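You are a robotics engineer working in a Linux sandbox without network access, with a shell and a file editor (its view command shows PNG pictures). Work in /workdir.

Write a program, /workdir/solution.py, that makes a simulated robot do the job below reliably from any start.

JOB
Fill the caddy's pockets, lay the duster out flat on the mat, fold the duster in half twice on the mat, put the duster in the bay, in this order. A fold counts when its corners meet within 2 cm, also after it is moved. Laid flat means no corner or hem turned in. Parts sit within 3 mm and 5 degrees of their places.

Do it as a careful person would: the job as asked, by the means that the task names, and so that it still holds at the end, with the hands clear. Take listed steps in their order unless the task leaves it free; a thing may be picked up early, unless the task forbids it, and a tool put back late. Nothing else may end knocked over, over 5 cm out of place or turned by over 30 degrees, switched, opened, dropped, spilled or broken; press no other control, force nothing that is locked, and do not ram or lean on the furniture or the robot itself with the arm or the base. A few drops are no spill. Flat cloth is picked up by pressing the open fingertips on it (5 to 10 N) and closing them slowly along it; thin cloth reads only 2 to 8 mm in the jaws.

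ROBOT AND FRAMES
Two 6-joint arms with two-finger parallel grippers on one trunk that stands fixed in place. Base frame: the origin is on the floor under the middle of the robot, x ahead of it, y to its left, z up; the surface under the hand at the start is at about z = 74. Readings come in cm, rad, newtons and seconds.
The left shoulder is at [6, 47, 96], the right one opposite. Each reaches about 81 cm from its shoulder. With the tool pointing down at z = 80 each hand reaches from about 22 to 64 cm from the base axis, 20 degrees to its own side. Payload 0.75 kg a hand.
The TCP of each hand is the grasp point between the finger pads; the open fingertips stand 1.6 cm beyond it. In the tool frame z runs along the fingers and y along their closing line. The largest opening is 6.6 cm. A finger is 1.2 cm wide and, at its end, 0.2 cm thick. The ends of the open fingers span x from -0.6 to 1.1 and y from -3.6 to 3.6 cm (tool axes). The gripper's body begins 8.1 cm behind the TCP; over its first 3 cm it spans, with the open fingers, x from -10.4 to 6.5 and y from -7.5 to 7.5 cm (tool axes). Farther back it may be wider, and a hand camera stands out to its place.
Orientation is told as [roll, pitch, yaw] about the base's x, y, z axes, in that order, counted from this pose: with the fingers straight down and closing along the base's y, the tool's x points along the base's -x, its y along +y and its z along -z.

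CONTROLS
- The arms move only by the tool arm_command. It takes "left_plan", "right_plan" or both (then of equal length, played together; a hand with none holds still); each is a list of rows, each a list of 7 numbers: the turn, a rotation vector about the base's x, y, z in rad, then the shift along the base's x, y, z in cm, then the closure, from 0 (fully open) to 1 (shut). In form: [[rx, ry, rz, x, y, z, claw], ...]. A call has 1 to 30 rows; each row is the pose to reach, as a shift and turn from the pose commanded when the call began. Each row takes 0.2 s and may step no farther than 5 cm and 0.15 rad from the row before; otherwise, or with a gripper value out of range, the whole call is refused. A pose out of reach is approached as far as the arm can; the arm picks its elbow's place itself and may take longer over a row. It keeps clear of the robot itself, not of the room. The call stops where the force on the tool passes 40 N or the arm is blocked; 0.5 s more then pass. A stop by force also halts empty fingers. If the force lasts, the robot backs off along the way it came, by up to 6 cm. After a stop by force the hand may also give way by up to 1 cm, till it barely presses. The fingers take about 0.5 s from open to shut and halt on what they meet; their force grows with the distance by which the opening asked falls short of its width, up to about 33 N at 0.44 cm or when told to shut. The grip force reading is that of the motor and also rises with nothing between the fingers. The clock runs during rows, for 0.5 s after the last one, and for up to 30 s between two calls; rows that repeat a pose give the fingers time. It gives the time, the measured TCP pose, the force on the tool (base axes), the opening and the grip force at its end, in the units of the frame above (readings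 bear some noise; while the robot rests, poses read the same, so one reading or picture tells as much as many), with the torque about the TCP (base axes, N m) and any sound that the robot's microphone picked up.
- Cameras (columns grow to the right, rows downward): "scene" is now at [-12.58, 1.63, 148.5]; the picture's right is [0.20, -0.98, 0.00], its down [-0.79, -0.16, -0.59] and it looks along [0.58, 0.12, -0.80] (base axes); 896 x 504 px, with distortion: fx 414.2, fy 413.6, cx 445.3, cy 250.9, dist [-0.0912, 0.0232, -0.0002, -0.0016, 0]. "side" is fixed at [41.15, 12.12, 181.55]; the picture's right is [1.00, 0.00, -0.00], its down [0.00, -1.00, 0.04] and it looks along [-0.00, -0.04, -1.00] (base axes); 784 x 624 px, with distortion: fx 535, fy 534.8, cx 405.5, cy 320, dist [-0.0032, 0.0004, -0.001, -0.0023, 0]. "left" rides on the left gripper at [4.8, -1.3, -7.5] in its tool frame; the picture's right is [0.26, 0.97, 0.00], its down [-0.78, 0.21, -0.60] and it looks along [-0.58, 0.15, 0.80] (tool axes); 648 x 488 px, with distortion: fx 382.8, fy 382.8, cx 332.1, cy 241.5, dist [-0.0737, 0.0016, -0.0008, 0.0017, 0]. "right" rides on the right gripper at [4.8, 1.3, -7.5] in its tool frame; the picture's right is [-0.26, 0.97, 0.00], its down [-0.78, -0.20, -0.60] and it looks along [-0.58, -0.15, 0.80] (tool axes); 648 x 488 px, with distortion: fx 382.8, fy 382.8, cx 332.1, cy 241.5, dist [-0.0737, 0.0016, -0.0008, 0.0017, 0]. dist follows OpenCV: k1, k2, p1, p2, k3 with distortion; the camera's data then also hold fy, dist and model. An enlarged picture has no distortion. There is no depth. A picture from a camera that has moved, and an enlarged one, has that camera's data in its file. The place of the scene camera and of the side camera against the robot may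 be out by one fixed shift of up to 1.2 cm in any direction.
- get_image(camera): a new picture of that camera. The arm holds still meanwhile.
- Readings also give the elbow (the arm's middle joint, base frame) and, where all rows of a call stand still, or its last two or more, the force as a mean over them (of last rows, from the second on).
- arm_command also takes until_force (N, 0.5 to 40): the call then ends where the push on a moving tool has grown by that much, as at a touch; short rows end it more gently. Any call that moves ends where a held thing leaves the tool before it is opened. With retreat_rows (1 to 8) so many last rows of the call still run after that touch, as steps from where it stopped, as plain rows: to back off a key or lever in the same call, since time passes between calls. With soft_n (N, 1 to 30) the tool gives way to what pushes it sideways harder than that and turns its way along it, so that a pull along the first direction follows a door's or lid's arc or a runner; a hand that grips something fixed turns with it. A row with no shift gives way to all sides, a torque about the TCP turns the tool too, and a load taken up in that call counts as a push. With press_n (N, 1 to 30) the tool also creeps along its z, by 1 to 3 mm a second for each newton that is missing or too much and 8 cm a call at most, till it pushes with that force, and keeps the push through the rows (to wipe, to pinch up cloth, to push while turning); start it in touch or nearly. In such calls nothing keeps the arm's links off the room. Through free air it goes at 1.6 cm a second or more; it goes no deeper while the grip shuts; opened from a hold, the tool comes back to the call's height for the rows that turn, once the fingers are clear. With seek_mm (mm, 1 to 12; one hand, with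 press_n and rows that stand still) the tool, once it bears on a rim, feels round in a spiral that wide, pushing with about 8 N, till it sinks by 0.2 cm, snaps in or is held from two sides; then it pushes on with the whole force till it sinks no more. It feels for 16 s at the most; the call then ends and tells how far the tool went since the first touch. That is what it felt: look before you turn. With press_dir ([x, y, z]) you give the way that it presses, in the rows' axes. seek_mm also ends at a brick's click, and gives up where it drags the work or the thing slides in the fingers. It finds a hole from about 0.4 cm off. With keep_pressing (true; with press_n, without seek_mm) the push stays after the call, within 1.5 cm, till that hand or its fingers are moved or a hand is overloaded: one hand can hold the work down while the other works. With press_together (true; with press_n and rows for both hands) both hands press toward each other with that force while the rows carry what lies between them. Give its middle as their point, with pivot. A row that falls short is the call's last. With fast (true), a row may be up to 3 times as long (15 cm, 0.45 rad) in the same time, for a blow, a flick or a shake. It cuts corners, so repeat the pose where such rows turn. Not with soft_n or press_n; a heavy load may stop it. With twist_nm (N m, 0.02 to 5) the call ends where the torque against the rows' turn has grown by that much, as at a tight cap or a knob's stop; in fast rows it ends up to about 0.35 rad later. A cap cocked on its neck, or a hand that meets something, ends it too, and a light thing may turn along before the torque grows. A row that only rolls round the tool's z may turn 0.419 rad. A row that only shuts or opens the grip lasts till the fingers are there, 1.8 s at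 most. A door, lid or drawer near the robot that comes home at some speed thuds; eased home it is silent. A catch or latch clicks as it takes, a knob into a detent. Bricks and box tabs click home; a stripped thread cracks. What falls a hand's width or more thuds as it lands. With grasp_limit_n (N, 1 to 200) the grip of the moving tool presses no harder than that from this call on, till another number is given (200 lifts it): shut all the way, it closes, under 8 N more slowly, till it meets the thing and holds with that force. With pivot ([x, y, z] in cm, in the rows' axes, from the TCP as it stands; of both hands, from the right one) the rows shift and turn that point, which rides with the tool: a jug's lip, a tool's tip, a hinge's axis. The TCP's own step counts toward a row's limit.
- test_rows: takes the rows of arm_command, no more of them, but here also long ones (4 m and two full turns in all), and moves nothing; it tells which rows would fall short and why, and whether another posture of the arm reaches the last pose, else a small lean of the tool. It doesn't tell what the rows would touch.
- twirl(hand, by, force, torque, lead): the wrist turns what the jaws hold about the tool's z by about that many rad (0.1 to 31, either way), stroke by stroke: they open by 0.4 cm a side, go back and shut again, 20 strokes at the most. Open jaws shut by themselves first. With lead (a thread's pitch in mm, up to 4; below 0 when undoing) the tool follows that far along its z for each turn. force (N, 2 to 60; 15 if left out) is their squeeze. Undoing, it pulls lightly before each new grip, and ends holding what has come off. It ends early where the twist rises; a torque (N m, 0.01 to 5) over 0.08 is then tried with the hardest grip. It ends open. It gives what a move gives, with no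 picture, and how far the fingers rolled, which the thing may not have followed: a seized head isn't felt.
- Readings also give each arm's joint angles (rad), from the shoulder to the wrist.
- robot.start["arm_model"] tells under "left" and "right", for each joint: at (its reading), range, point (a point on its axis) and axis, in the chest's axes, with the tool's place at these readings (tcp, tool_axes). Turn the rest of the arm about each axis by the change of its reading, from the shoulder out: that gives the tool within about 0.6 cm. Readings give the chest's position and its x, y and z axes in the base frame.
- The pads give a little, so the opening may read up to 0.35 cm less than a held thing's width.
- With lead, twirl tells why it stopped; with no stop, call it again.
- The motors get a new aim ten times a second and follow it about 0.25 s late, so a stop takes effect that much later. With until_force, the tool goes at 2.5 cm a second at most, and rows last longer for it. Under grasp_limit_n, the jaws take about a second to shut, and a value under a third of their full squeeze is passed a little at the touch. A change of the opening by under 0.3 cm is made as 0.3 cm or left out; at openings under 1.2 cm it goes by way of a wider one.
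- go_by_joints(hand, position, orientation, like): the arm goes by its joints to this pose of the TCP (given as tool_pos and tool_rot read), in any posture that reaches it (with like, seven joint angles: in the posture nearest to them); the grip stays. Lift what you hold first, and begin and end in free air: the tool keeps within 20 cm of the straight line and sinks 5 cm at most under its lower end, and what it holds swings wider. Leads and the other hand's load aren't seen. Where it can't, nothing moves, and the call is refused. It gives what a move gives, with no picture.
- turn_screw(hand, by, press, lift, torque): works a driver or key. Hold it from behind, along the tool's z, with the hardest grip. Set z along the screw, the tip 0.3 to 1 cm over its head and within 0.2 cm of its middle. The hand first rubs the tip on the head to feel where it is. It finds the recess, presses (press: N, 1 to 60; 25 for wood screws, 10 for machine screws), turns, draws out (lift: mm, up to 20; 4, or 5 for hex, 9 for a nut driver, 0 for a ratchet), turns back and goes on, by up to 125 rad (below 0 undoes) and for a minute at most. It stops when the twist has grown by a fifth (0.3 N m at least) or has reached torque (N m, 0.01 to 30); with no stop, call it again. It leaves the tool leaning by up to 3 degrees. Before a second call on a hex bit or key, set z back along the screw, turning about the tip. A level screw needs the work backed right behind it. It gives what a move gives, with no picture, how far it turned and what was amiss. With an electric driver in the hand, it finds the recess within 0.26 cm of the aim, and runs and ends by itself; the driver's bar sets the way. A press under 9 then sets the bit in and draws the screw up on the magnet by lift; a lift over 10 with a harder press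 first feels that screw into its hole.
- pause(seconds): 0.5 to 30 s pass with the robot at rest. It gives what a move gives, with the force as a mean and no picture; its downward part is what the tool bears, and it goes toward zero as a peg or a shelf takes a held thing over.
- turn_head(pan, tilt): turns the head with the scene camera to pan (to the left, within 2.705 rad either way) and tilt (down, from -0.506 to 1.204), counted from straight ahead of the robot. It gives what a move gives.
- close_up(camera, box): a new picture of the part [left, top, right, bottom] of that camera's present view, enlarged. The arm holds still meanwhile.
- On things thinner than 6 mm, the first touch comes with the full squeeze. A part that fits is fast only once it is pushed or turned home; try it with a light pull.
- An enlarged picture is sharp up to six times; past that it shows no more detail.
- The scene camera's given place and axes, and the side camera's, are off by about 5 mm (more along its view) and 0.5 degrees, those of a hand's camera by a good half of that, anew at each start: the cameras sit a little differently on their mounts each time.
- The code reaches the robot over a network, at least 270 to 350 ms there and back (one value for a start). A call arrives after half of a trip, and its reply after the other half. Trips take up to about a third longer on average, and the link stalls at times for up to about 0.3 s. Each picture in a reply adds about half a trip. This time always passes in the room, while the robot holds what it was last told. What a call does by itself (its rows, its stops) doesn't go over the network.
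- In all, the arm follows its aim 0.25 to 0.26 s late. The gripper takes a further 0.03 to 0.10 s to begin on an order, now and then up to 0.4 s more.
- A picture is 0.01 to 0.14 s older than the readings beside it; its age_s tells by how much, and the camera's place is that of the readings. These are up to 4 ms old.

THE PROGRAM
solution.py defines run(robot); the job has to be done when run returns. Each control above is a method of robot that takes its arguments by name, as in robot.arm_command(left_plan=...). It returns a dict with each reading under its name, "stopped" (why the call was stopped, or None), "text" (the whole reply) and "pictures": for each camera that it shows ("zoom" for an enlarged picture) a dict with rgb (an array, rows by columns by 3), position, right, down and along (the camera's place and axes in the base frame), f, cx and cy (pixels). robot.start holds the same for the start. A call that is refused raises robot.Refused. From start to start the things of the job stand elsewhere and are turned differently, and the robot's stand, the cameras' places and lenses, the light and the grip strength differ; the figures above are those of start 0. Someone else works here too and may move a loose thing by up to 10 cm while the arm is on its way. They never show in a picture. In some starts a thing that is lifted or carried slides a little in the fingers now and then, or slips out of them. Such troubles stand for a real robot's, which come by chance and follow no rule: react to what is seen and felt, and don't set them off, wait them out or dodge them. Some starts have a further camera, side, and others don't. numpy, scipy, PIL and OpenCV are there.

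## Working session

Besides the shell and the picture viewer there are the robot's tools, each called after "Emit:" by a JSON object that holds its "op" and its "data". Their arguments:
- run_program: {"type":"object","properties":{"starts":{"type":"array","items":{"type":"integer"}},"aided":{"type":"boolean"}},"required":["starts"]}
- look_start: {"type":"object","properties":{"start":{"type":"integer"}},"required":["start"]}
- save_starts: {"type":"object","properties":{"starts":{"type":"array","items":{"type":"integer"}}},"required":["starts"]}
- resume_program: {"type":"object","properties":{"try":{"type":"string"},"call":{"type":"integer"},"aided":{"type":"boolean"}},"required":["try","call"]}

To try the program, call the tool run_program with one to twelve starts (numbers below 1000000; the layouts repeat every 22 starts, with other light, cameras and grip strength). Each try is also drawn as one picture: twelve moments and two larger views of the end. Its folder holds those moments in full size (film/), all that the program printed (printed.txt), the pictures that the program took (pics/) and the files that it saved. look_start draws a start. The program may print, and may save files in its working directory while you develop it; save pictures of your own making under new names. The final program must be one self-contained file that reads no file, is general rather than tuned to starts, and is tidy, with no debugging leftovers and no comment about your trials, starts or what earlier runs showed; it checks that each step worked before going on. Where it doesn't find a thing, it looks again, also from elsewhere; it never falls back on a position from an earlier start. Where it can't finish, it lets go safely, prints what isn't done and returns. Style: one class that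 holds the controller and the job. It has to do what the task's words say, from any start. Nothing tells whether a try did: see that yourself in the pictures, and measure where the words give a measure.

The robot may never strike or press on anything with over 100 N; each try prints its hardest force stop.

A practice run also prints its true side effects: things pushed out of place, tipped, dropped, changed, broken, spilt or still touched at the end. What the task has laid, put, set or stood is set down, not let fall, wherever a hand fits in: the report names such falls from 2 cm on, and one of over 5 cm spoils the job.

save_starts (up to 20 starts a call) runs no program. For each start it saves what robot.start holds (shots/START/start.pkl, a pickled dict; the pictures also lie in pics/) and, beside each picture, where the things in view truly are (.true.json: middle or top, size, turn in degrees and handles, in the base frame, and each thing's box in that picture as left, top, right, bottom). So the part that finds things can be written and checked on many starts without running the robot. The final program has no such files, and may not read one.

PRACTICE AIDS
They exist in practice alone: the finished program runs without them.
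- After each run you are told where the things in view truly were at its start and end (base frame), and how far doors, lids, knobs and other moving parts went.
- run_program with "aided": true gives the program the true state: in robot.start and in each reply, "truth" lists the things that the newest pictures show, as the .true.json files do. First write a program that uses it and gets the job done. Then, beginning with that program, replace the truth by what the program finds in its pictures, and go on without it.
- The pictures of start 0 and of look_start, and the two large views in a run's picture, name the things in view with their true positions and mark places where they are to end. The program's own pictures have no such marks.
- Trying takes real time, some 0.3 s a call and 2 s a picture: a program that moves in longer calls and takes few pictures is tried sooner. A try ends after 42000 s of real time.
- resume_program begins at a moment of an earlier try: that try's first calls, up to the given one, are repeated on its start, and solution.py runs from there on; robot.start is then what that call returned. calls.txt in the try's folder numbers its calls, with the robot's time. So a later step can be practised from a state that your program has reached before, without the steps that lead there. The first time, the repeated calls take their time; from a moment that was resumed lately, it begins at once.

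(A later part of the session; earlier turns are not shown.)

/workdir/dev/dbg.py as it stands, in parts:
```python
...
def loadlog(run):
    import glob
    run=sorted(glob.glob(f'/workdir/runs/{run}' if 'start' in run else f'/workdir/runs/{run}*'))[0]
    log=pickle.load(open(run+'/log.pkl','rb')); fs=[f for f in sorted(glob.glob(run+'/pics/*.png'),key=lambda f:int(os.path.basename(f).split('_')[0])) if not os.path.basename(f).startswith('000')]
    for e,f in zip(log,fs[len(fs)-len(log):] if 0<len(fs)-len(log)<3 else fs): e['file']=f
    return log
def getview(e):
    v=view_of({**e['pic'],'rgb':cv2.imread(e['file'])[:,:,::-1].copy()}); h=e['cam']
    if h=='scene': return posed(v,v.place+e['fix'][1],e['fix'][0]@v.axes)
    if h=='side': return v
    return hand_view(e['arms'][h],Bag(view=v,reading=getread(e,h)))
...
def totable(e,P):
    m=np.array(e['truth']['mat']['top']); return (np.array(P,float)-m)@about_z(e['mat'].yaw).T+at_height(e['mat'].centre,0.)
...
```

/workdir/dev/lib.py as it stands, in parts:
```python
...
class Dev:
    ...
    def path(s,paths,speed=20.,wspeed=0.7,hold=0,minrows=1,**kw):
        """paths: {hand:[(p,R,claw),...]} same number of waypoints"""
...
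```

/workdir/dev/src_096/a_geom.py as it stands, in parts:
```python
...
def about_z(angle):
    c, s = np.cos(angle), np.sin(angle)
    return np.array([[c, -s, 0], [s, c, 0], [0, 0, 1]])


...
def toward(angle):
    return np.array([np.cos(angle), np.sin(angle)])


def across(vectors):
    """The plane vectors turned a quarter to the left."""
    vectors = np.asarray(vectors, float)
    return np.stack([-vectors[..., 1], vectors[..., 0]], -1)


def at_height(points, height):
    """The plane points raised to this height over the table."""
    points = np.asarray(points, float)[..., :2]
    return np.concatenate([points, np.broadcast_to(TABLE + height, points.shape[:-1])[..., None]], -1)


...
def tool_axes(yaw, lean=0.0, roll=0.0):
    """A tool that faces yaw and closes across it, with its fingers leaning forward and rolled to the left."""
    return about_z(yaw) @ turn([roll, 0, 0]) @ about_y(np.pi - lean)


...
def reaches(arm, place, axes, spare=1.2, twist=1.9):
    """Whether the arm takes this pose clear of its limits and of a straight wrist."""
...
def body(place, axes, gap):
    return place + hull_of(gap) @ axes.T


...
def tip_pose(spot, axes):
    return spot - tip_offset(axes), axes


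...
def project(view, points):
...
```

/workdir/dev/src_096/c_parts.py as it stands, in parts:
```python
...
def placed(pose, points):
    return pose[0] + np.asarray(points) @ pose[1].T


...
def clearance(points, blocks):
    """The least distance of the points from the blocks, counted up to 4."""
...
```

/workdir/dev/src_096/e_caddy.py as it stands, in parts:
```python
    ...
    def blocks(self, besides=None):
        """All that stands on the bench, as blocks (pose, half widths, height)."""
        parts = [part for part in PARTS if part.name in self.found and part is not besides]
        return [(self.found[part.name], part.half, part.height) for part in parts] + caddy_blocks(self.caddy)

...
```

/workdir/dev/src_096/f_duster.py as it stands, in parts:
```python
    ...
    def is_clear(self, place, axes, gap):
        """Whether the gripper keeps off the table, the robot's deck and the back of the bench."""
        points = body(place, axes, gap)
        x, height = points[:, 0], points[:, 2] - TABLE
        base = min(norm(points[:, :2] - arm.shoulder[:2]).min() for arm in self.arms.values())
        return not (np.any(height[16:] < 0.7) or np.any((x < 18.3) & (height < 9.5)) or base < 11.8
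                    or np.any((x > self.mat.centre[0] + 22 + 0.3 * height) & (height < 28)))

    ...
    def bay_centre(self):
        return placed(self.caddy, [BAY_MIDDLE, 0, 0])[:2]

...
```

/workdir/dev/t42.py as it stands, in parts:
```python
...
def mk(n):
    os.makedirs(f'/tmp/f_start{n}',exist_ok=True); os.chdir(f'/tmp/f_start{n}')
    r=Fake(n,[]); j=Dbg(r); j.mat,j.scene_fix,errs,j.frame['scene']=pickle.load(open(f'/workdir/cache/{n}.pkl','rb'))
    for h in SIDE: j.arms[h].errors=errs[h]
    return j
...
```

View /workdir/v/s.png

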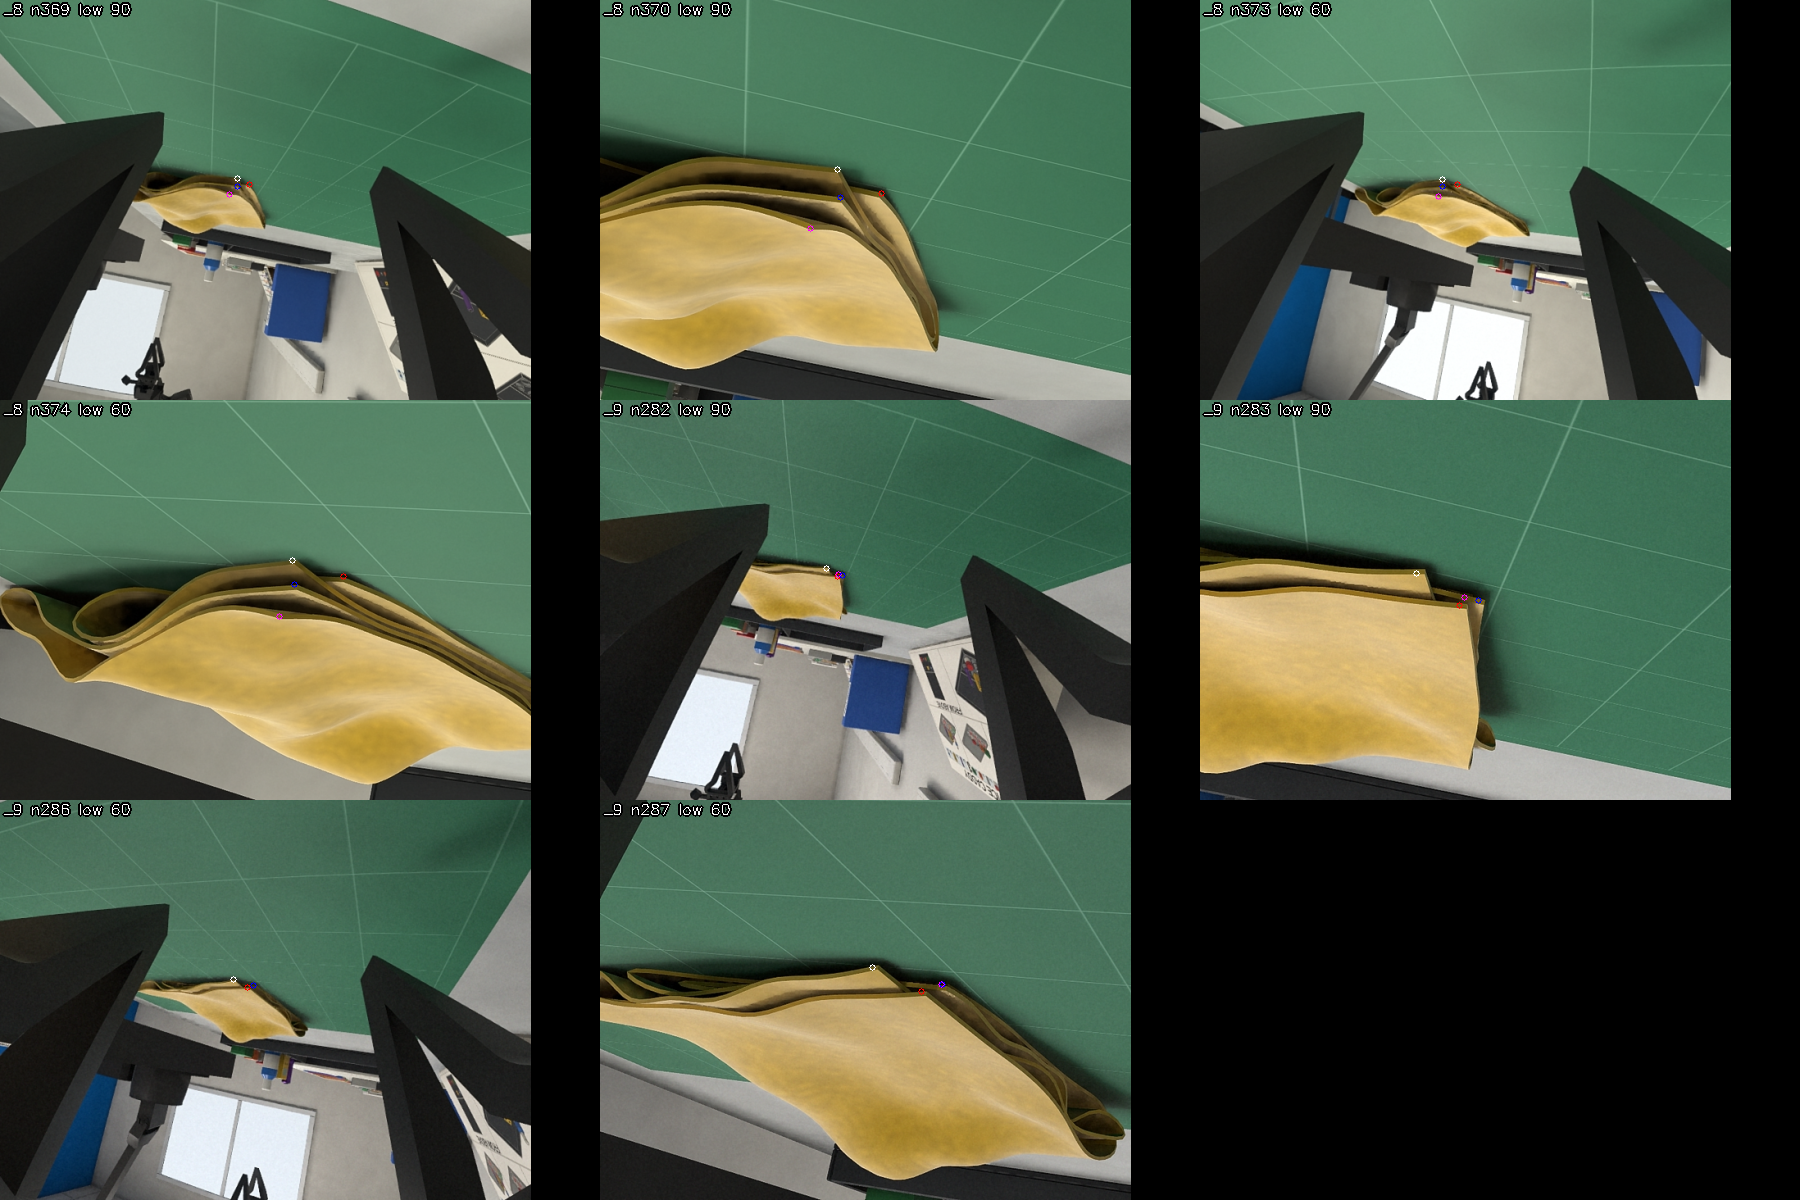

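```bash
cd /workdir; cat > dev/t46.py <<'E'
import sys; sys.path.insert(0,'/workdir/dev')
from dbg import *
ims=[]
for r in ('096_start8','096_start9'):
  for e in loadlog(r):
    if str(e['tag']).startswith('low') and 'order' in e:
        v=getview(e); C=totable(e,e['truth']['duster']['own_corners']); q=project(v,C.mean(0)); print(r,e['n'],v.rgb.shape,v.focal,v.place-C.mean(0),C-C.mean(0))
        M=np.array([[-2.5,0,450+2.5*q[0]],[0,-2.5,250+2.5*q[1]]]); im=cv2.warpAffine(v.rgb[:,:,::-1].copy(),M,(900,500),flags=cv2.INTER_CUBIC); ims.append(im)
cv2.imwrite('v/s.png',np.vstack([np.hstack(ims[:2]),np.hstack(ims[2:])]))
E
python3 dev/t46.py
```

```text
096_start8 370 (488, 648, 3) [1373.2 1373.2] [-1.2  24.26  6.58] [[ 0.85 -0.39 -0.4 ]
 [-0.55 -0.21  0.8 ]
 [-0.05  0.3   0.1 ]
 [-0.25  0.3  -0.5 ]]
096_start8 374 (488, 648, 3) [1258.1 1258.1] [10.69 21.8   6.69] [[ 0.85 -0.39 -0.4 ]
 [-0.55 -0.21  0.8 ]
 [-0.05  0.3   0.1 ]
 [-0.25  0.3  -0.5 ]]
096_start9 283 (488, 648, 3) [1435.4 1435.4] [-0.66 25.74  7.88] [[ 0.15  0.12  0.27]
 [ 0.25 -0.78 -0.23]
 [ 0.55 -0.18 -0.03]
 [-0.95  0.83 -0.03]]
096_start9 287 (488, 648, 3) [1290.5 1290.5] [11.22 22.87  7.17] [[ 0.15  0.12  0.27]
 [ 0.25 -0.78 -0.23]
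 [ 0.55 -0.18 -0.03]
 [-0.95  0.83 -0.03]]
```

View /workdir/v/s.png

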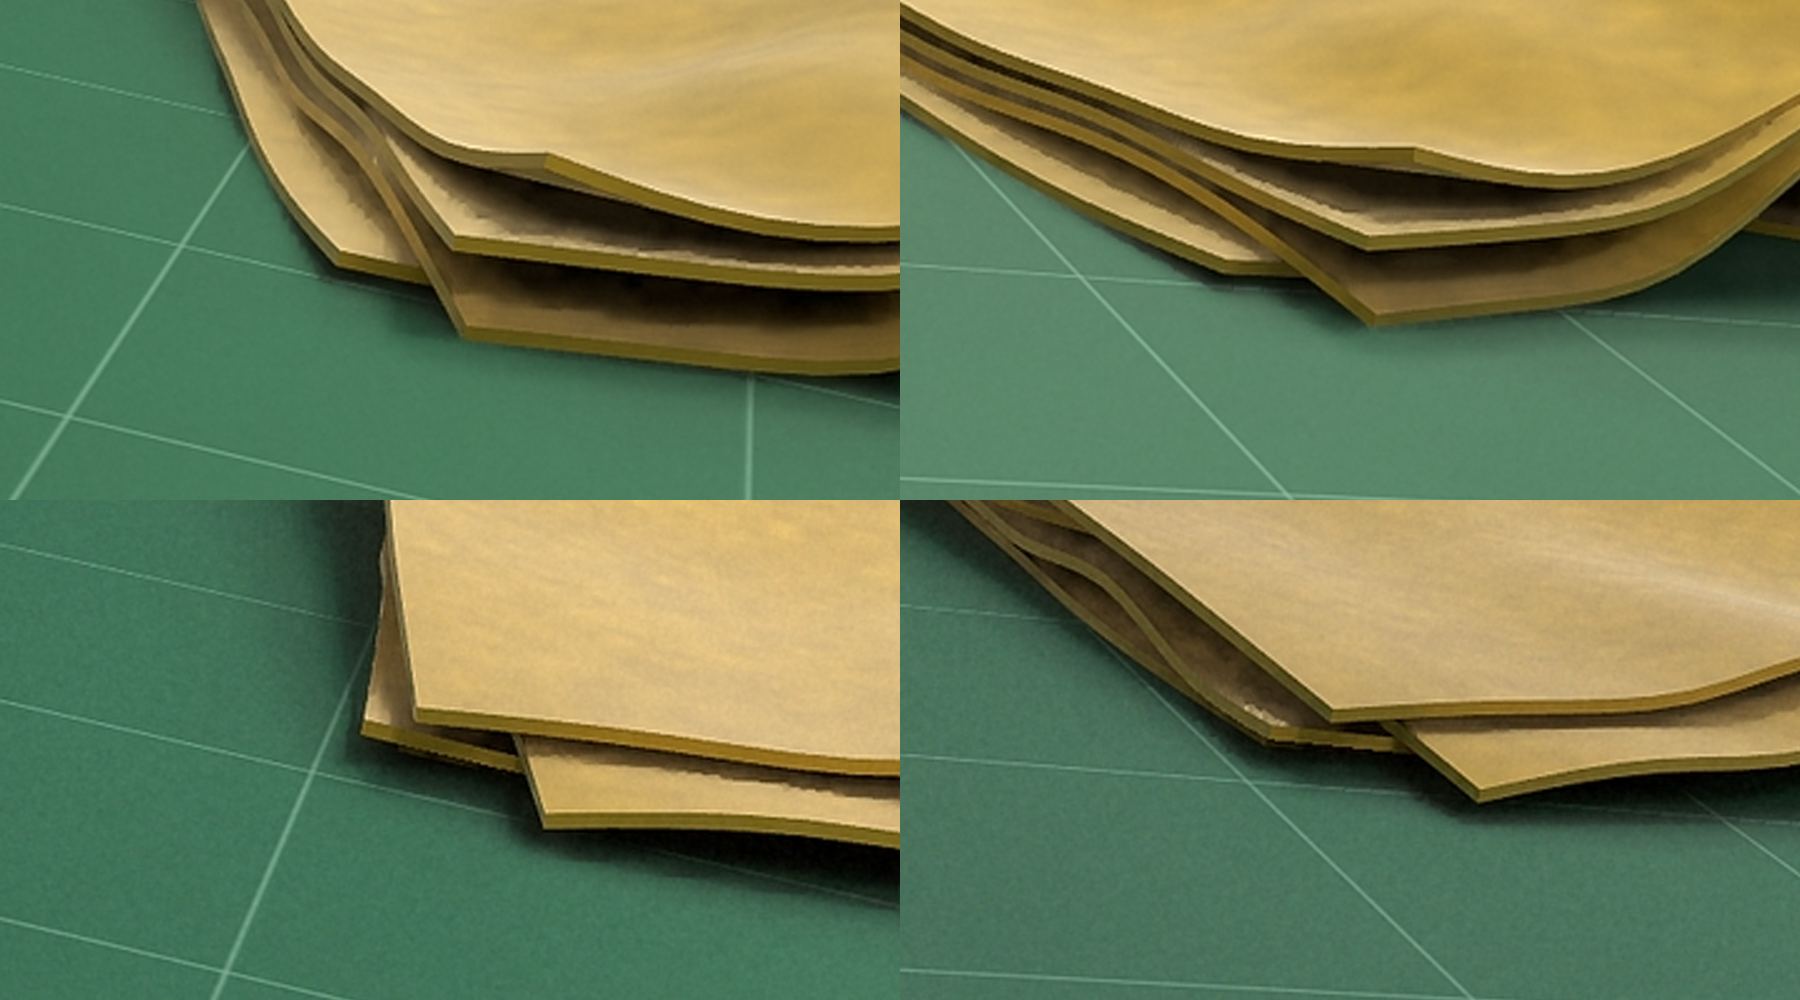

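```bash
cd /workdir; sed -n '/packet est/,/led0/p' runs/096_start8/log.txt | cut -c1-200;  sed -n '/packet est/,/led0/p' runs/096_start9/log.txt | cut -c1-200; python3 dev/sel.py 5 "096_start8:duster|probe|bay:367:999" "096_start9:duster|probe|bay:280:328"; grep -h -B2 "SCOOP" runs/095_start*/log.txt | cut -c1-160 | grep -v "^--" | head -60
```

```text
[367|p59|t803|r3968]   packet est 2.6 True
[380|p64|t831|r4031]   at r e=[-0.    0.05 -0.06] lean=-1 F=1.8
[382|p64|t841|r4122]   up r [37.09 -4.11 75.79] o=0.23 g=32.5
[385|p64|t849|r4147] SCOOP False
[386|p65|t849|r4149] ER4 scoop    max 1.7 top 3.0 [ -1.0   0.7 -0.1] [ -0.7   0.7  0.6] [ -1.2   0.3  1.1] | z 0.2
[387|p66|t849|r4151] LOOK 0.25 at [-11.09  -8.45] [14.7  14.69 14.08 15.06] 19 [0.19 0.6  1.03 0.17] 0.75 0.08 true 0.25 top 3.0 [1.7, 0.8, 0.8, 1.2, 1.2, 1.3]
[387|p66|t849|r4151] ER4 noscoop  max 1.7 top 3.0 [ -1.0   0.7 -0.1] [ -0.7   0.7  0.6] [ -1.2   0.3  1.1] | z 0.2
[391|p67|t859|r4168]   at r e=[0.07 0.1  0.1 ] lean=-1 F=1.8
[393|p67|t869|r4238]   up r [35.87 -3.92 75.18] o=0.38 g=33.2
[393|p67|t869|r4238] SCOOP True
[394|p68|t869|r4244] ER4 scoop    max 1.7 top 3.1 [ -1.0   0.8 -0.1] [ -0.7   0.9  0.6] [ -1.2   0.5  1.1] | z 0.2 tip [  3.0  12.9 -1.0] r0.03 o0.38
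[396|p69|t873|r4289] ER4 led0.1   max 1.8 top 8.4 [ -0.8   1.0 -0.1] [ -0.5   1.2  0.3] [ -1.2   1.0  0.9] | z 0.2 tip [  5.0  10.1 -6.6] r0.08 o0.38
[280|p53|t567|r2547]   packet est 3.4 True
[293|p58|t592|r2615]   at r e=[0.05 0.13 0.12] lean=-1 F=2.2
[295|p58|t597|r2655]   up r [ 39.42 -18.9   76.07] o=0.27 g=32.4
[298|p58|t604|r2679] SCOOP False
[299|p59|t604|r2681] ER4 scoop    max 2.0 top 3.4 [  0.2   0.6  0.2] [ -1.1   1.7  0.1] [  0.2   0.4  0.5] | z 0.1
[300|p60|t604|r2683] LOOK 0.26 at [-2.88 -8.24] [16.28 15.02 12.55 16.3 ] 13 [1.55 1.2  1.11 0.16] 1.06 0.20 true 0.25 top 3.4 [0.7, 0.7, 1.7, 1.9, 0.4, 2.0]
[300|p60|t604|r2683] ER4 noscoop  max 2.0 top 3.4 [  0.2   0.6  0.2] [ -1.1   1.7  0.1] [  0.2   0.4  0.5] | z 0.1
[304|p61|t612|r2706]   at r e=[0.01 0.08 0.05] lean=-1 F=2.1
[306|p61|t617|r2738]   up r [ 38.13 -19.08  75.81] o=0.32 g=13.2
[306|p61|t617|r2738] SCOOP True
[307|p62|t617|r2741] ER4 scoop    max 2.1 top 3.7 [  0.2   0.7  0.3] [ -1.2   1.7  0.1] [  0.2   0.4  0.5] | z 0.1 tip [  3.5  13.0 -1.7] r0.03 o0.32
[309|p63|t620|r2764] ER4 led0.6   max 5.2 top 7.5 [  0.2   0.7  0.3] [ -1.0   1.8  0.3] [  2.9  -1.7  0.0] | z 0.1 tip [  3.4  11.6 -6.2] r0.59 o0.27
[543|p69|t1284|r4586]   at r e=[-0.14 -0.11 -0.21] lean=-1 F=1.7
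[545|p69|t1294|r4649]   up r [40.32 -3.49 74.64] o=0.21 g=33.3
[549|p69|t1304|r4677] SCOOP False
[555|p72|t1313|r4697]   at r e=[0.14 0.23 0.24] lean=-1 F=0.8
[557|p72|t1322|r4762]   up r [40.86 -2.9  75.09] o=0.21 g=33.0
[560|p72|t1330|r4781] SCOOP False
[566|p75|t1340|r4799]   at r e=[ 0.04  0.05 -0.01] lean=-1 F=1.5
[568|p75|t1345|r4832]   up r [40.6  -3.03 74.87] o=0.21 g=26.9
[571|p75|t1353|r4855] SCOOP False
[577|p78|t1362|r4878]   at r e=[-0.    0.1   0.07] lean=-1 F=1.2
[580|p78|t1374|r4983]   up r [40.38 -2.76 74.88] o=0.21 g=33.6
[583|p78|t1383|r5005] SCOOP False
[500|p71|t1206|r4221]   at r e=[ 0.03  0.08 -0.13] lean=-1 F=1.3
[502|p71|t1211|r4272]   up r [42.26 -1.93 74.93] o=0.96 g=26.7
[502|p71|t1211|r4272] SCOOP True
```

View /workdir/v/s.png

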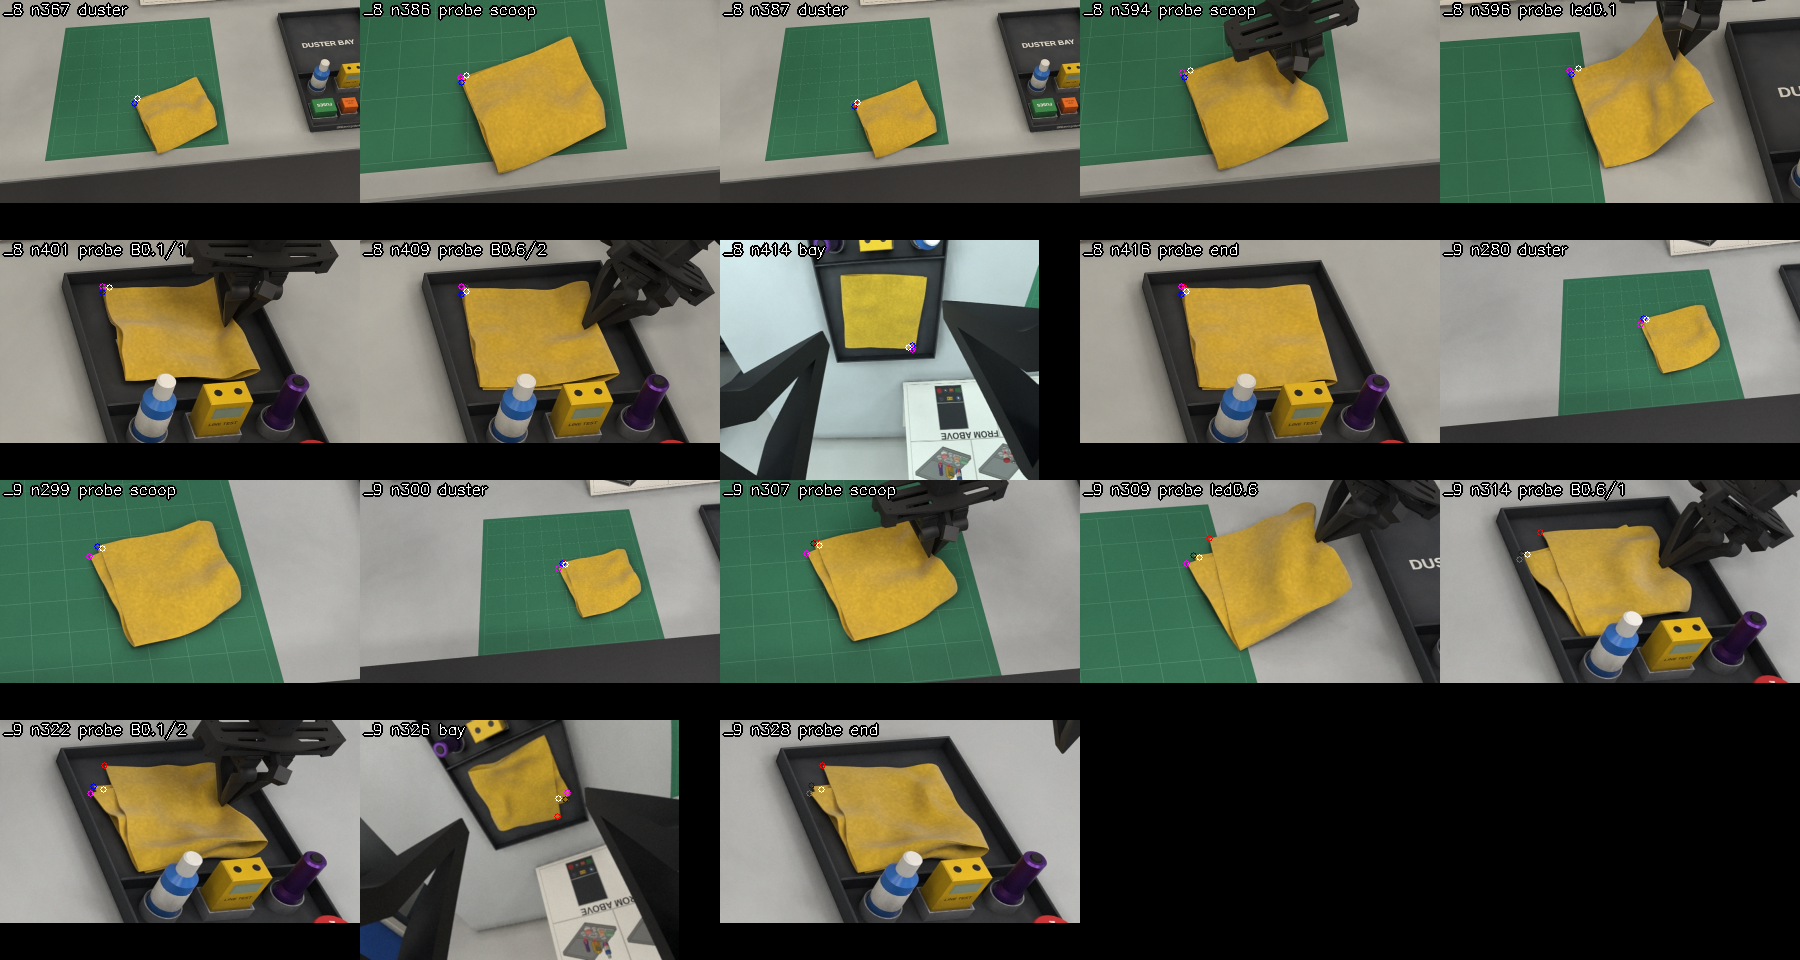

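```bash
cd /workdir; cat > dev/t47.py <<'E'
import sys; sys.path.insert(0,'/workdir/dev')
from t42 import *
for n in (0,1,7,6,14,9,10):
    j=mk(n); print('start',n,j.mat.centre); A=j.arms[R_]
    cad=(at_height(j.mat.centre+[-.8,-46.5],0.),np.eye(3)); j.caddy=cad
    j.found={p.name:(placed(cad,np.r_[p.pocket,FLOOR]),np.eye(3)) for p in PARTS}; blocks=[b for b in j.blocks() if b[2]>FLOOR]
    for yaw,dx in((0,9.5),(.25,7.5)):
      for off in(11,13,15):
        end=np.maximum(j.mat.centre-[dx,off],[47.5-dx,-18]); back=across(toward(yaw)); row=[]
        for b,z in((25,17),(22,17),(22,13.5),(19,13.5),(11,9.8),(3.2,5.5),(3,3.2),(3,1.3),(3,.4)):
            ok=[]
            for r in np.arange(0,1.6,.05):
                pose=tip_pose(at_height(end+b*back,z),tool_axes(yaw,0,r))
                if reaches(A,*pose) and j.is_clear(*pose,0.) and clearance(body(*pose,0.),blocks)>1.5: ok.append(r)
            row.append('%g/%g:%s'%(b,z,'%.2f-%.2f'%(min(ok),max(ok)) if ok else '-'))
        print('  ',yaw,end,*row)
    b=j.bay_centre(); row=[]
    for dy,z in((20,7),(10,7),(0,7),(-3.5,5.5),(-4,3.5),(-4,1.7)):
            ok=[]
            for r in np.arange(0,1.6,.05):
                pose=tip_pose(at_height(b+[.6,dy],z),tool_axes(0,0,r))
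                if reaches(A,*pose) and j.is_clear(*pose,0.) and clearance(body(*pose,0.),blocks)>.6: ok.append(r)
            row.append('%g/%g:%s'%(dy,z,'%.2f-%.2f'%(min(ok),max(ok)) if ok else '-'))
    print('   bay',*row)
    for yaw,dx in((0.25,7.5),):
      end=np.maximum(j.mat.centre-[dx,13],[47.5-dx,-18]); corner=end+about_z(yaw)[:2,:2]@[7.3,14]
      for dist in(12,18,25):
        row=[]
        for az in range(30,140,5):
          a=np.radians(az); pose=tip_pose(at_height(corner+dist*toward(a),1.5),tool_axes(a+np.pi,.7))
          if reaches(j.arms[L],*pose) and j.is_clear(*pose,6.59): row.append(az)
        print('   low',corner,dist,row)
E
python3 dev/t47.py
```

```text
start 0 [50.9  18.12]
   0 [41.4   7.12] 25/17:- 22/17:- 22/13.5:- 19/13.5:- 11/9.8:0.95-1.35 3.2/5.5:0.50-1.20 3/3.2:0.50-1.10 3/1.3:0.50-0.95 3/0.4:0.55-0.80
   0 [41.4   5.12] 25/17:- 22/17:- 22/13.5:- 19/13.5:- 11/9.8:0.80-1.30 3.2/5.5:0.40-1.20 3/3.2:0.40-1.10 3/1.3:0.40-0.95 3/0.4:0.40-0.80
   0 [41.4   3.12] 25/17:- 22/17:- 22/13.5:- 19/13.5:- 11/9.8:0.70-1.30 3.2/5.5:0.30-1.20 3/3.2:0.30-1.10 3/1.3:0.30-0.95 3/0.4:0.30-0.80
   0.25 [43.4   7.12] 25/17:- 22/17:- 22/13.5:- 19/13.5:- 11/9.8:- 3.2/5.5:0.75-1.15 3/3.2:- 3/1.3:- 3/0.4:-
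   0.25 [43.4   5.12] 25/17:- 22/17:- 22/13.5:- 19/13.5:- 11/9.8:- 3.2/5.5:0.55-1.30 3/3.2:0.60-1.10 3/1.3:0.65-0.95 3/0.4:0.80-0.80
   0.25 [43.4   3.12] 25/17:- 22/17:- 22/13.5:- 19/13.5:- 11/9.8:0.90-1.30 3.2/5.5:0.45-1.30 3/3.2:0.40-1.10 3/1.3:0.45-0.95 3/0.4:0.50-0.80
   bay 20/7:0.45-1.35 10/7:0.00-1.45 0/7:0.00-1.30 -3.5/5.5:0.00-1.30 -4/3.5:0.00-1.10 -4/1.7:0.00-0.85
   low [47.01 20.49] 12 [45, 50, 55, 60, 65, 70, 75, 80, 85, 90, 95, 100, 105, 110, 115, 120]
   low [47.01 20.49] 18 [55, 60, 65, 70, 75, 80, 85, 90, 95, 100, 105, 110, 115, 120]
   low [47.01 20.49] 25 [65, 70, 75, 80, 85, 90, 95, 100, 105, 110, 115, 120, 125]
start 1 [49.1 13.6]
   0 [39.6  2.6] 25/17:- 22/17:- 22/13.5:- 19/13.5:- 11/9.8:0.70-1.30 3.2/5.5:0.30-1.20 3/3.2:0.30-1.10 3/1.3:0.30-0.95 3/0.4:0.30-0.80
   0 [39.6  0.6] 25/17:- 22/17:- 22/13.5:- 19/13.5:1.15-1.35 11/9.8:0.60-1.30 3.2/5.5:0.20-1.20 3/3.2:0.20-1.10 3/1.3:0.20-0.95 3/0.4:0.20-0.80
   0 [39.6 -1.4] 25/17:- 22/17:1.30-1.45 22/13.5:- 19/13.5:1.00-1.40 11/9.8:0.50-1.25 3.2/5.5:0.10-1.20 3/3.2:0.10-1.10 3/1.3:0.10-0.95 3/0.4:0.10-0.80
   0.25 [41.6  2.6] 25/17:- 22/17:- 22/13.5:- 19/13.5:- 11/9.8:0.90-1.30 3.2/5.5:0.45-1.30 3/3.2:0.40-1.10 3/1.3:0.45-0.95 3/0.4:0.50-0.80
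   0.25 [41.6  0.6] 25/17:- 22/17:- 22/13.5:- 19/13.5:- 11/9.8:0.75-1.45 3.2/5.5:0.30-1.30 3/3.2:0.30-1.10 3/1.3:0.30-0.95 3/0.4:0.30-0.80
   0.25 [41.6 -1.4] 25/17:- 22/17:- 22/13.5:- 19/13.5:1.10-1.30 11/9.8:0.60-1.55 3.2/5.5:0.20-1.30 3/3.2:0.15-1.10 3/1.3:0.15-0.95 3/0.4:0.20-0.80
   bay 20/7:0.30-1.45 10/7:0.00-1.45 0/7:0.00-1.30 -3.5/5.5:0.00-1.30 -4/3.5:0.00-1.10 -4/1.7:0.00-0.85
   low [45.21 15.97] 12 [50, 55, 60, 65, 70, 75, 80, 85, 90, 95, 100, 105, 110, 115]
   low [45.21 15.97] 18 [55, 60, 65, 70, 75, 80, 85, 90, 95, 100, 105, 110, 115, 120]
   low [45.21 15.97] 25 [65, 70, 75, 80, 85, 90, 95, 100, 105, 110, 115, 120]
start 7 [50.77  7.99]
   0 [41.27 -3.01] 25/17:- 22/17:1.10-1.45 22/13.5:1.10-1.40 19/13.5:0.85-1.35 11/9.8:0.45-1.25 3.2/5.5:0.05-1.15 3/3.2:0.00-1.10 3/1.3:0.00-0.95 3/0.4:0.05-0.80
   0 [41.27 -5.01] 25/17:1.20-1.45 22/17:0.95-1.40 22/13.5:0.95-1.35 19/13.5:0.75-1.30 11/9.8:0.35-1.20 3.2/5.5:0.00-1.15 3/3.2:0.00-1.10 3/1.3:0.00-0.95 3/0.4:0.00-0.80
   0 [41.27 -7.01] 25/17:1.05-1.40 22/17:0.85-1.35 22/13.5:0.80-1.35 19/13.5:0.65-1.30 11/9.8:0.25-1.20 3.2/5.5:0.00-1.20 3/3.2:0.00-1.10 3/1.3:0.00-0.95 3/0.4:0.00-0.80
   0.25 [43.27 -3.01] 25/17:- 22/17:1.20-1.45 22/13.5:- 19/13.5:0.95-1.50 11/9.8:0.50-1.55 3.2/5.5:0.10-1.30 3/3.2:0.05-1.10 3/1.3:0.05-0.95 3/0.4:0.10-0.80
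   0.25 [43.27 -5.01] 25/17:1.25-1.40 22/17:1.00-1.55 22/13.5:0.95-1.45 19/13.5:0.80-1.50 11/9.8:0.35-1.55 3.2/5.5:0.00-1.30 3/3.2:0.00-1.10 3/1.3:0.00-0.95 3/0.4:0.00-0.80
   0.25 [43.27 -7.01] 25/17:1.05-1.55 22/17:0.85-1.55 22/13.5:0.80-1.50 19/13.5:0.65-1.50 11/9.8:0.25-1.55 3.2/5.5:0.00-1.30 3/3.2:0.00-1.10 3/1.3:0.00-0.95 3/0.4:0.00-0.80
   bay 20/7:0.00-1.45 10/7:0.00-1.45 0/7:0.00-1.30 -3.5/5.5:0.00-1.30 -4/3.5:0.00-1.10 -4/1.7:0.00-0.85
   low [46.88 10.37] 12 [55, 60, 65, 70, 75, 80, 85, 90, 95, 100, 105, 110, 115]
   low [46.88 10.37] 18 [60, 65, 70, 75, 80, 85, 90, 95, 100, 105, 110]
   low [46.88 10.37] 25 [65, 70, 75, 80, 85, 90, 95, 100, 105, 110, 115]
start 6 [45.07  8.57]
   0 [38.   -2.43] 25/17:1.20-1.45 22/17:0.95-1.40 22/13.5:0.95-1.35 19/13.5:0.75-1.30 11/9.8:0.35-1.20 3.2/5.5:0.00-1.10 3/3.2:0.00-1.05 3/1.3:0.00-0.95 3/0.4:0.00-0.80
   0 [38.   -4.43] 25/17:1.05-1.40 22/17:0.85-1.35 22/13.5:0.80-1.30 19/13.5:0.65-1.25 11/9.8:0.25-1.15 3.2/5.5:0.00-1.10 3/3.2:0.00-1.05 3/1.3:0.00-0.95 3/0.4:0.00-0.80
   0 [38.   -6.43] 25/17:0.90-1.35 22/17:0.75-1.35 22/13.5:0.70-1.30 19/13.5:0.55-1.25 11/9.8:0.15-1.15 3.2/5.5:0.00-1.10 3/3.2:0.00-1.05 3/1.3:0.00-0.95 3/0.4:0.00-0.80
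   0.25 [40.   -2.43] 25/17:1.25-1.45 22/17:1.00-1.55 22/13.5:0.95-1.50 19/13.5:0.80-1.50 11/9.8:0.35-1.50 3.2/5.5:0.00-1.30 3/3.2:0.00-1.10 3/1.3:0.00-0.95 3/0.4:0.00-0.80
   0.25 [40.   -4.43] 25/17:1.05-1.55 22/17:0.85-1.50 22/13.5:0.80-1.50 19/13.5:0.65-1.50 11/9.8:0.25-1.50 3.2/5.5:0.00-1.30 3/3.2:0.00-1.10 3/1.3:0.00-0.95 3/0.4:0.00-0.80
   0.25 [40.   -6.43] 25/17:0.90-1.50 22/17:0.70-1.50 22/13.5:0.70-1.45 19/13.5:0.55-1.45 11/9.8:0.15-1.50 3.2/5.5:0.00-1.30 3/3.2:0.00-1.10 3/1.3:0.00-0.95 3/0.4:0.00-0.80
   bay 20/7:0.00-1.45 10/7:0.00-1.45 0/7:0.00-1.30 -3.5/5.5:0.00-1.30 -4/3.5:0.00-1.10 -4/1.7:0.00-0.85
   low [43.61 10.94] 12 [45, 50, 55, 60, 65, 70, 75, 80, 85, 90, 95, 100, 105, 110]
   low [43.61 10.94] 18 [50, 55, 60, 65, 70, 75, 80, 85, 90, 95, 100, 105, 110]
   low [43.61 10.94] 25 [60, 65, 70, 75, 80, 85, 90, 95, 100, 105, 110, 115]
start 14 [41.34  3.73]
   0 [38.   -7.27] 25/17:0.80-1.30 22/17:0.65-1.30 22/13.5:0.60-1.25 19/13.5:0.50-1.20 11/9.8:0.10-1.10 3.2/5.5:0.00-1.05 3/3.2:0.00-1.00 3/1.3:0.00-0.95 3/0.4:0.00-0.80
   0 [38.   -9.27] 25/17:0.70-1.30 22/17:0.55-1.25 22/13.5:0.50-1.20 19/13.5:0.40-1.20 11/9.8:0.00-1.10 3.2/5.5:0.00-1.05 3/3.2:0.00-1.00 3/1.3:0.00-0.95 3/0.4:0.00-0.80
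   0 [ 38.   -11.27] 25/17:0.60-1.25 22/17:0.45-1.25 22/13.5:0.45-1.20 19/13.5:0.30-1.20 11/9.8:0.00-1.10 3.2/5.5:0.00-1.10 3/3.2:0.00-1.05 3/1.3:0.00-0.95 3/0.4:0.00-0.80
   0.25 [40.   -7.27] 25/17:0.80-1.45 22/17:0.65-1.45 22/13.5:0.60-1.40 19/13.5:0.45-1.40 11/9.8:0.05-1.45 3.2/5.5:0.00-1.30 3/3.2:0.00-1.10 3/1.3:0.00-0.95 3/0.4:0.00-0.80
   0.25 [40.   -9.27] 25/17:0.65-1.45 22/17:0.55-1.45 22/13.5:0.50-1.40 19/13.5:0.35-1.40 11/9.8:0.00-1.45 3.2/5.5:0.00-1.30 3/3.2:0.00-1.10 3/1.3:0.00-0.95 3/0.4:0.00-0.80
   0.25 [ 40.   -11.27] 25/17:0.55-1.40 22/17:0.40-1.40 22/13.5:0.35-1.40 19/13.5:0.25-1.40 11/9.8:0.00-1.50 3.2/5.5:0.00-1.30 3/3.2:0.00-1.10 3/1.3:0.00-0.95 3/0.4:0.00-0.80
   bay 20/7:0.00-1.45 10/7:0.00-1.45 0/7:0.00-1.30 -3.5/5.5:0.00-1.30 -4/3.5:0.00-1.10 -4/1.7:0.00-0.85
   low [43.61  6.1 ] 12 [50, 55, 60, 65, 70, 75, 80, 85, 90, 95, 100, 105, 110]
   low [43.61  6.1 ] 18 [55, 60, 65, 70, 75, 80, 85, 90, 95, 100, 105]
   low [43.61  6.1 ] 25 [65, 70, 75, 80, 85, 90, 95, 100, 105, 110]
start 9 [39.68 -6.  ]
   0 [ 38. -17.] 25/17:0.40-1.35 22/17:0.25-1.35 22/13.5:0.20-1.30 19/13.5:0.10-1.30 11/9.8:0.00-1.35 3.2/5.5:0.00-1.30 3/3.2:0.00-1.10 3/1.3:0.00-0.95 3/0.4:0.00-0.80
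   0 [ 38. -18.] 25/17:0.35-1.35 22/17:0.25-1.35 22/13.5:0.20-1.30 19/13.5:0.05-1.30 11/9.8:0.00-1.40 3.2/5.5:0.00-1.30 3/3.2:0.00-1.10 3/1.3:0.00-0.95 3/0.4:0.00-0.80
   0 [ 38. -18.] 25/17:0.35-1.35 22/17:0.25-1.35 22/13.5:0.20-1.30 19/13.5:0.05-1.30 11/9.8:0.00-1.40 3.2/5.5:0.00-1.30 3/3.2:0.00-1.10 3/1.3:0.00-0.95 3/0.4:0.00-0.80
   0.25 [ 40. -17.] 25/17:0.30-1.55 22/17:0.15-1.55 22/13.5:0.10-1.55 19/13.5:0.00-1.55 11/9.8:0.00-1.55 3.2/5.5:0.00-1.30 3/3.2:0.00-1.10 3/1.3:0.00-0.95 3/0.4:0.00-0.80
   0.25 [ 40. -18.] 25/17:0.25-1.55 22/17:0.10-1.55 22/13.5:0.05-1.55 19/13.5:0.00-1.55 11/9.8:0.00-1.55 3.2/5.5:0.00-1.30 3/3.2:0.00-1.10 3/1.3:0.00-0.95 3/0.4:0.00-0.80
   0.25 [ 40. -18.] 25/17:0.25-1.55 22/17:0.10-1.55 22/13.5:0.05-1.55 19/13.5:0.00-1.55 11/9.8:0.00-1.55 3.2/5.5:0.00-1.30 3/3.2:0.00-1.10 3/1.3:0.00-0.95 3/0.4:0.00-0.80
   bay 20/7:0.00-1.45 10/7:0.00-1.45 0/7:0.00-1.30 -3.5/5.5:0.00-1.30 -4/3.5:0.00-1.10 -4/1.7:0.00-0.85
   low [43.61 -2.63] 12 [60, 65, 70, 75, 80, 85, 90, 95, 100, 105, 110]
   low [43.61 -2.63] 18 [60, 65, 70, 75, 80, 85, 90, 95, 100, 105]
   low [43.61 -2.63] 25 [70, 75, 80, 85, 90, 95, 100, 105]
start 10 [ 43.66 -11.29]
   0 [ 38. -18.] 25/17:0.40-1.35 22/17:0.30-1.35 22/13.5:0.25-1.30 19/13.5:0.10-1.30 11/9.8:0.00-1.35 3.2/5.5:0.00-1.30 3/3.2:0.00-1.10 3/1.3:0.00-0.95 3/0.4:0.00-0.80
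   0 [ 38. -18.] 25/17:0.40-1.35 22/17:0.30-1.35 22/13.5:0.25-1.30 19/13.5:0.10-1.30 11/9.8:0.00-1.35 3.2/5.5:0.00-1.30 3/3.2:0.00-1.10 3/1.3:0.00-0.95 3/0.4:0.00-0.80
   0 [ 38. -18.] 25/17:0.40-1.35 22/17:0.30-1.35 22/13.5:0.25-1.30 19/13.5:0.10-1.30 11/9.8:0.00-1.35 3.2/5.5:0.00-1.30 3/3.2:0.00-1.10 3/1.3:0.00-0.95 3/0.4:0.00-0.80
   0.25 [ 40. -18.] 25/17:0.30-1.55 22/17:0.20-1.55 22/13.5:0.10-1.55 19/13.5:0.00-1.55 11/9.8:0.00-1.55 3.2/5.5:0.00-1.30 3/3.2:0.00-1.10 3/1.3:0.00-0.95 3/0.4:0.00-0.80
   0.25 [ 40. -18.] 25/17:0.30-1.55 22/17:0.20-1.55 22/13.5:0.10-1.55 19/13.5:0.00-1.55 11/9.8:0.00-1.55 3.2/5.5:0.00-1.30 3/3.2:0.00-1.10 3/1.3:0.00-0.95 3/0.4:0.00-0.80
   0.25 [ 40. -18.] 25/17:0.30-1.55 22/17:0.20-1.55 22/13.5:0.10-1.55 19/13.5:0.00-1.55 11/9.8:0.00-1.55 3.2/5.5:0.00-1.30 3/3.2:0.00-1.10 3/1.3:0.00-0.95 3/0.4:0.00-0.80
   bay 20/7:0.00-1.45 10/7:0.00-1.45 0/7:0.00-1.25 -3.5/5.5:0.00-1.05 -4/3.5:0.00-0.95 -4/1.7:0.00-0.85
   low [43.61 -2.63] 12 [60, 65, 70, 75, 80, 85, 90, 95, 100, 105, 110]
   low [43.61 -2.63] 18 [60, 65, 70, 75, 80, 85, 90, 95, 100, 105, 110]
   low [43.61 -2.63] 25 [65, 70, 75, 80, 85, 90, 95, 100, 105]
```

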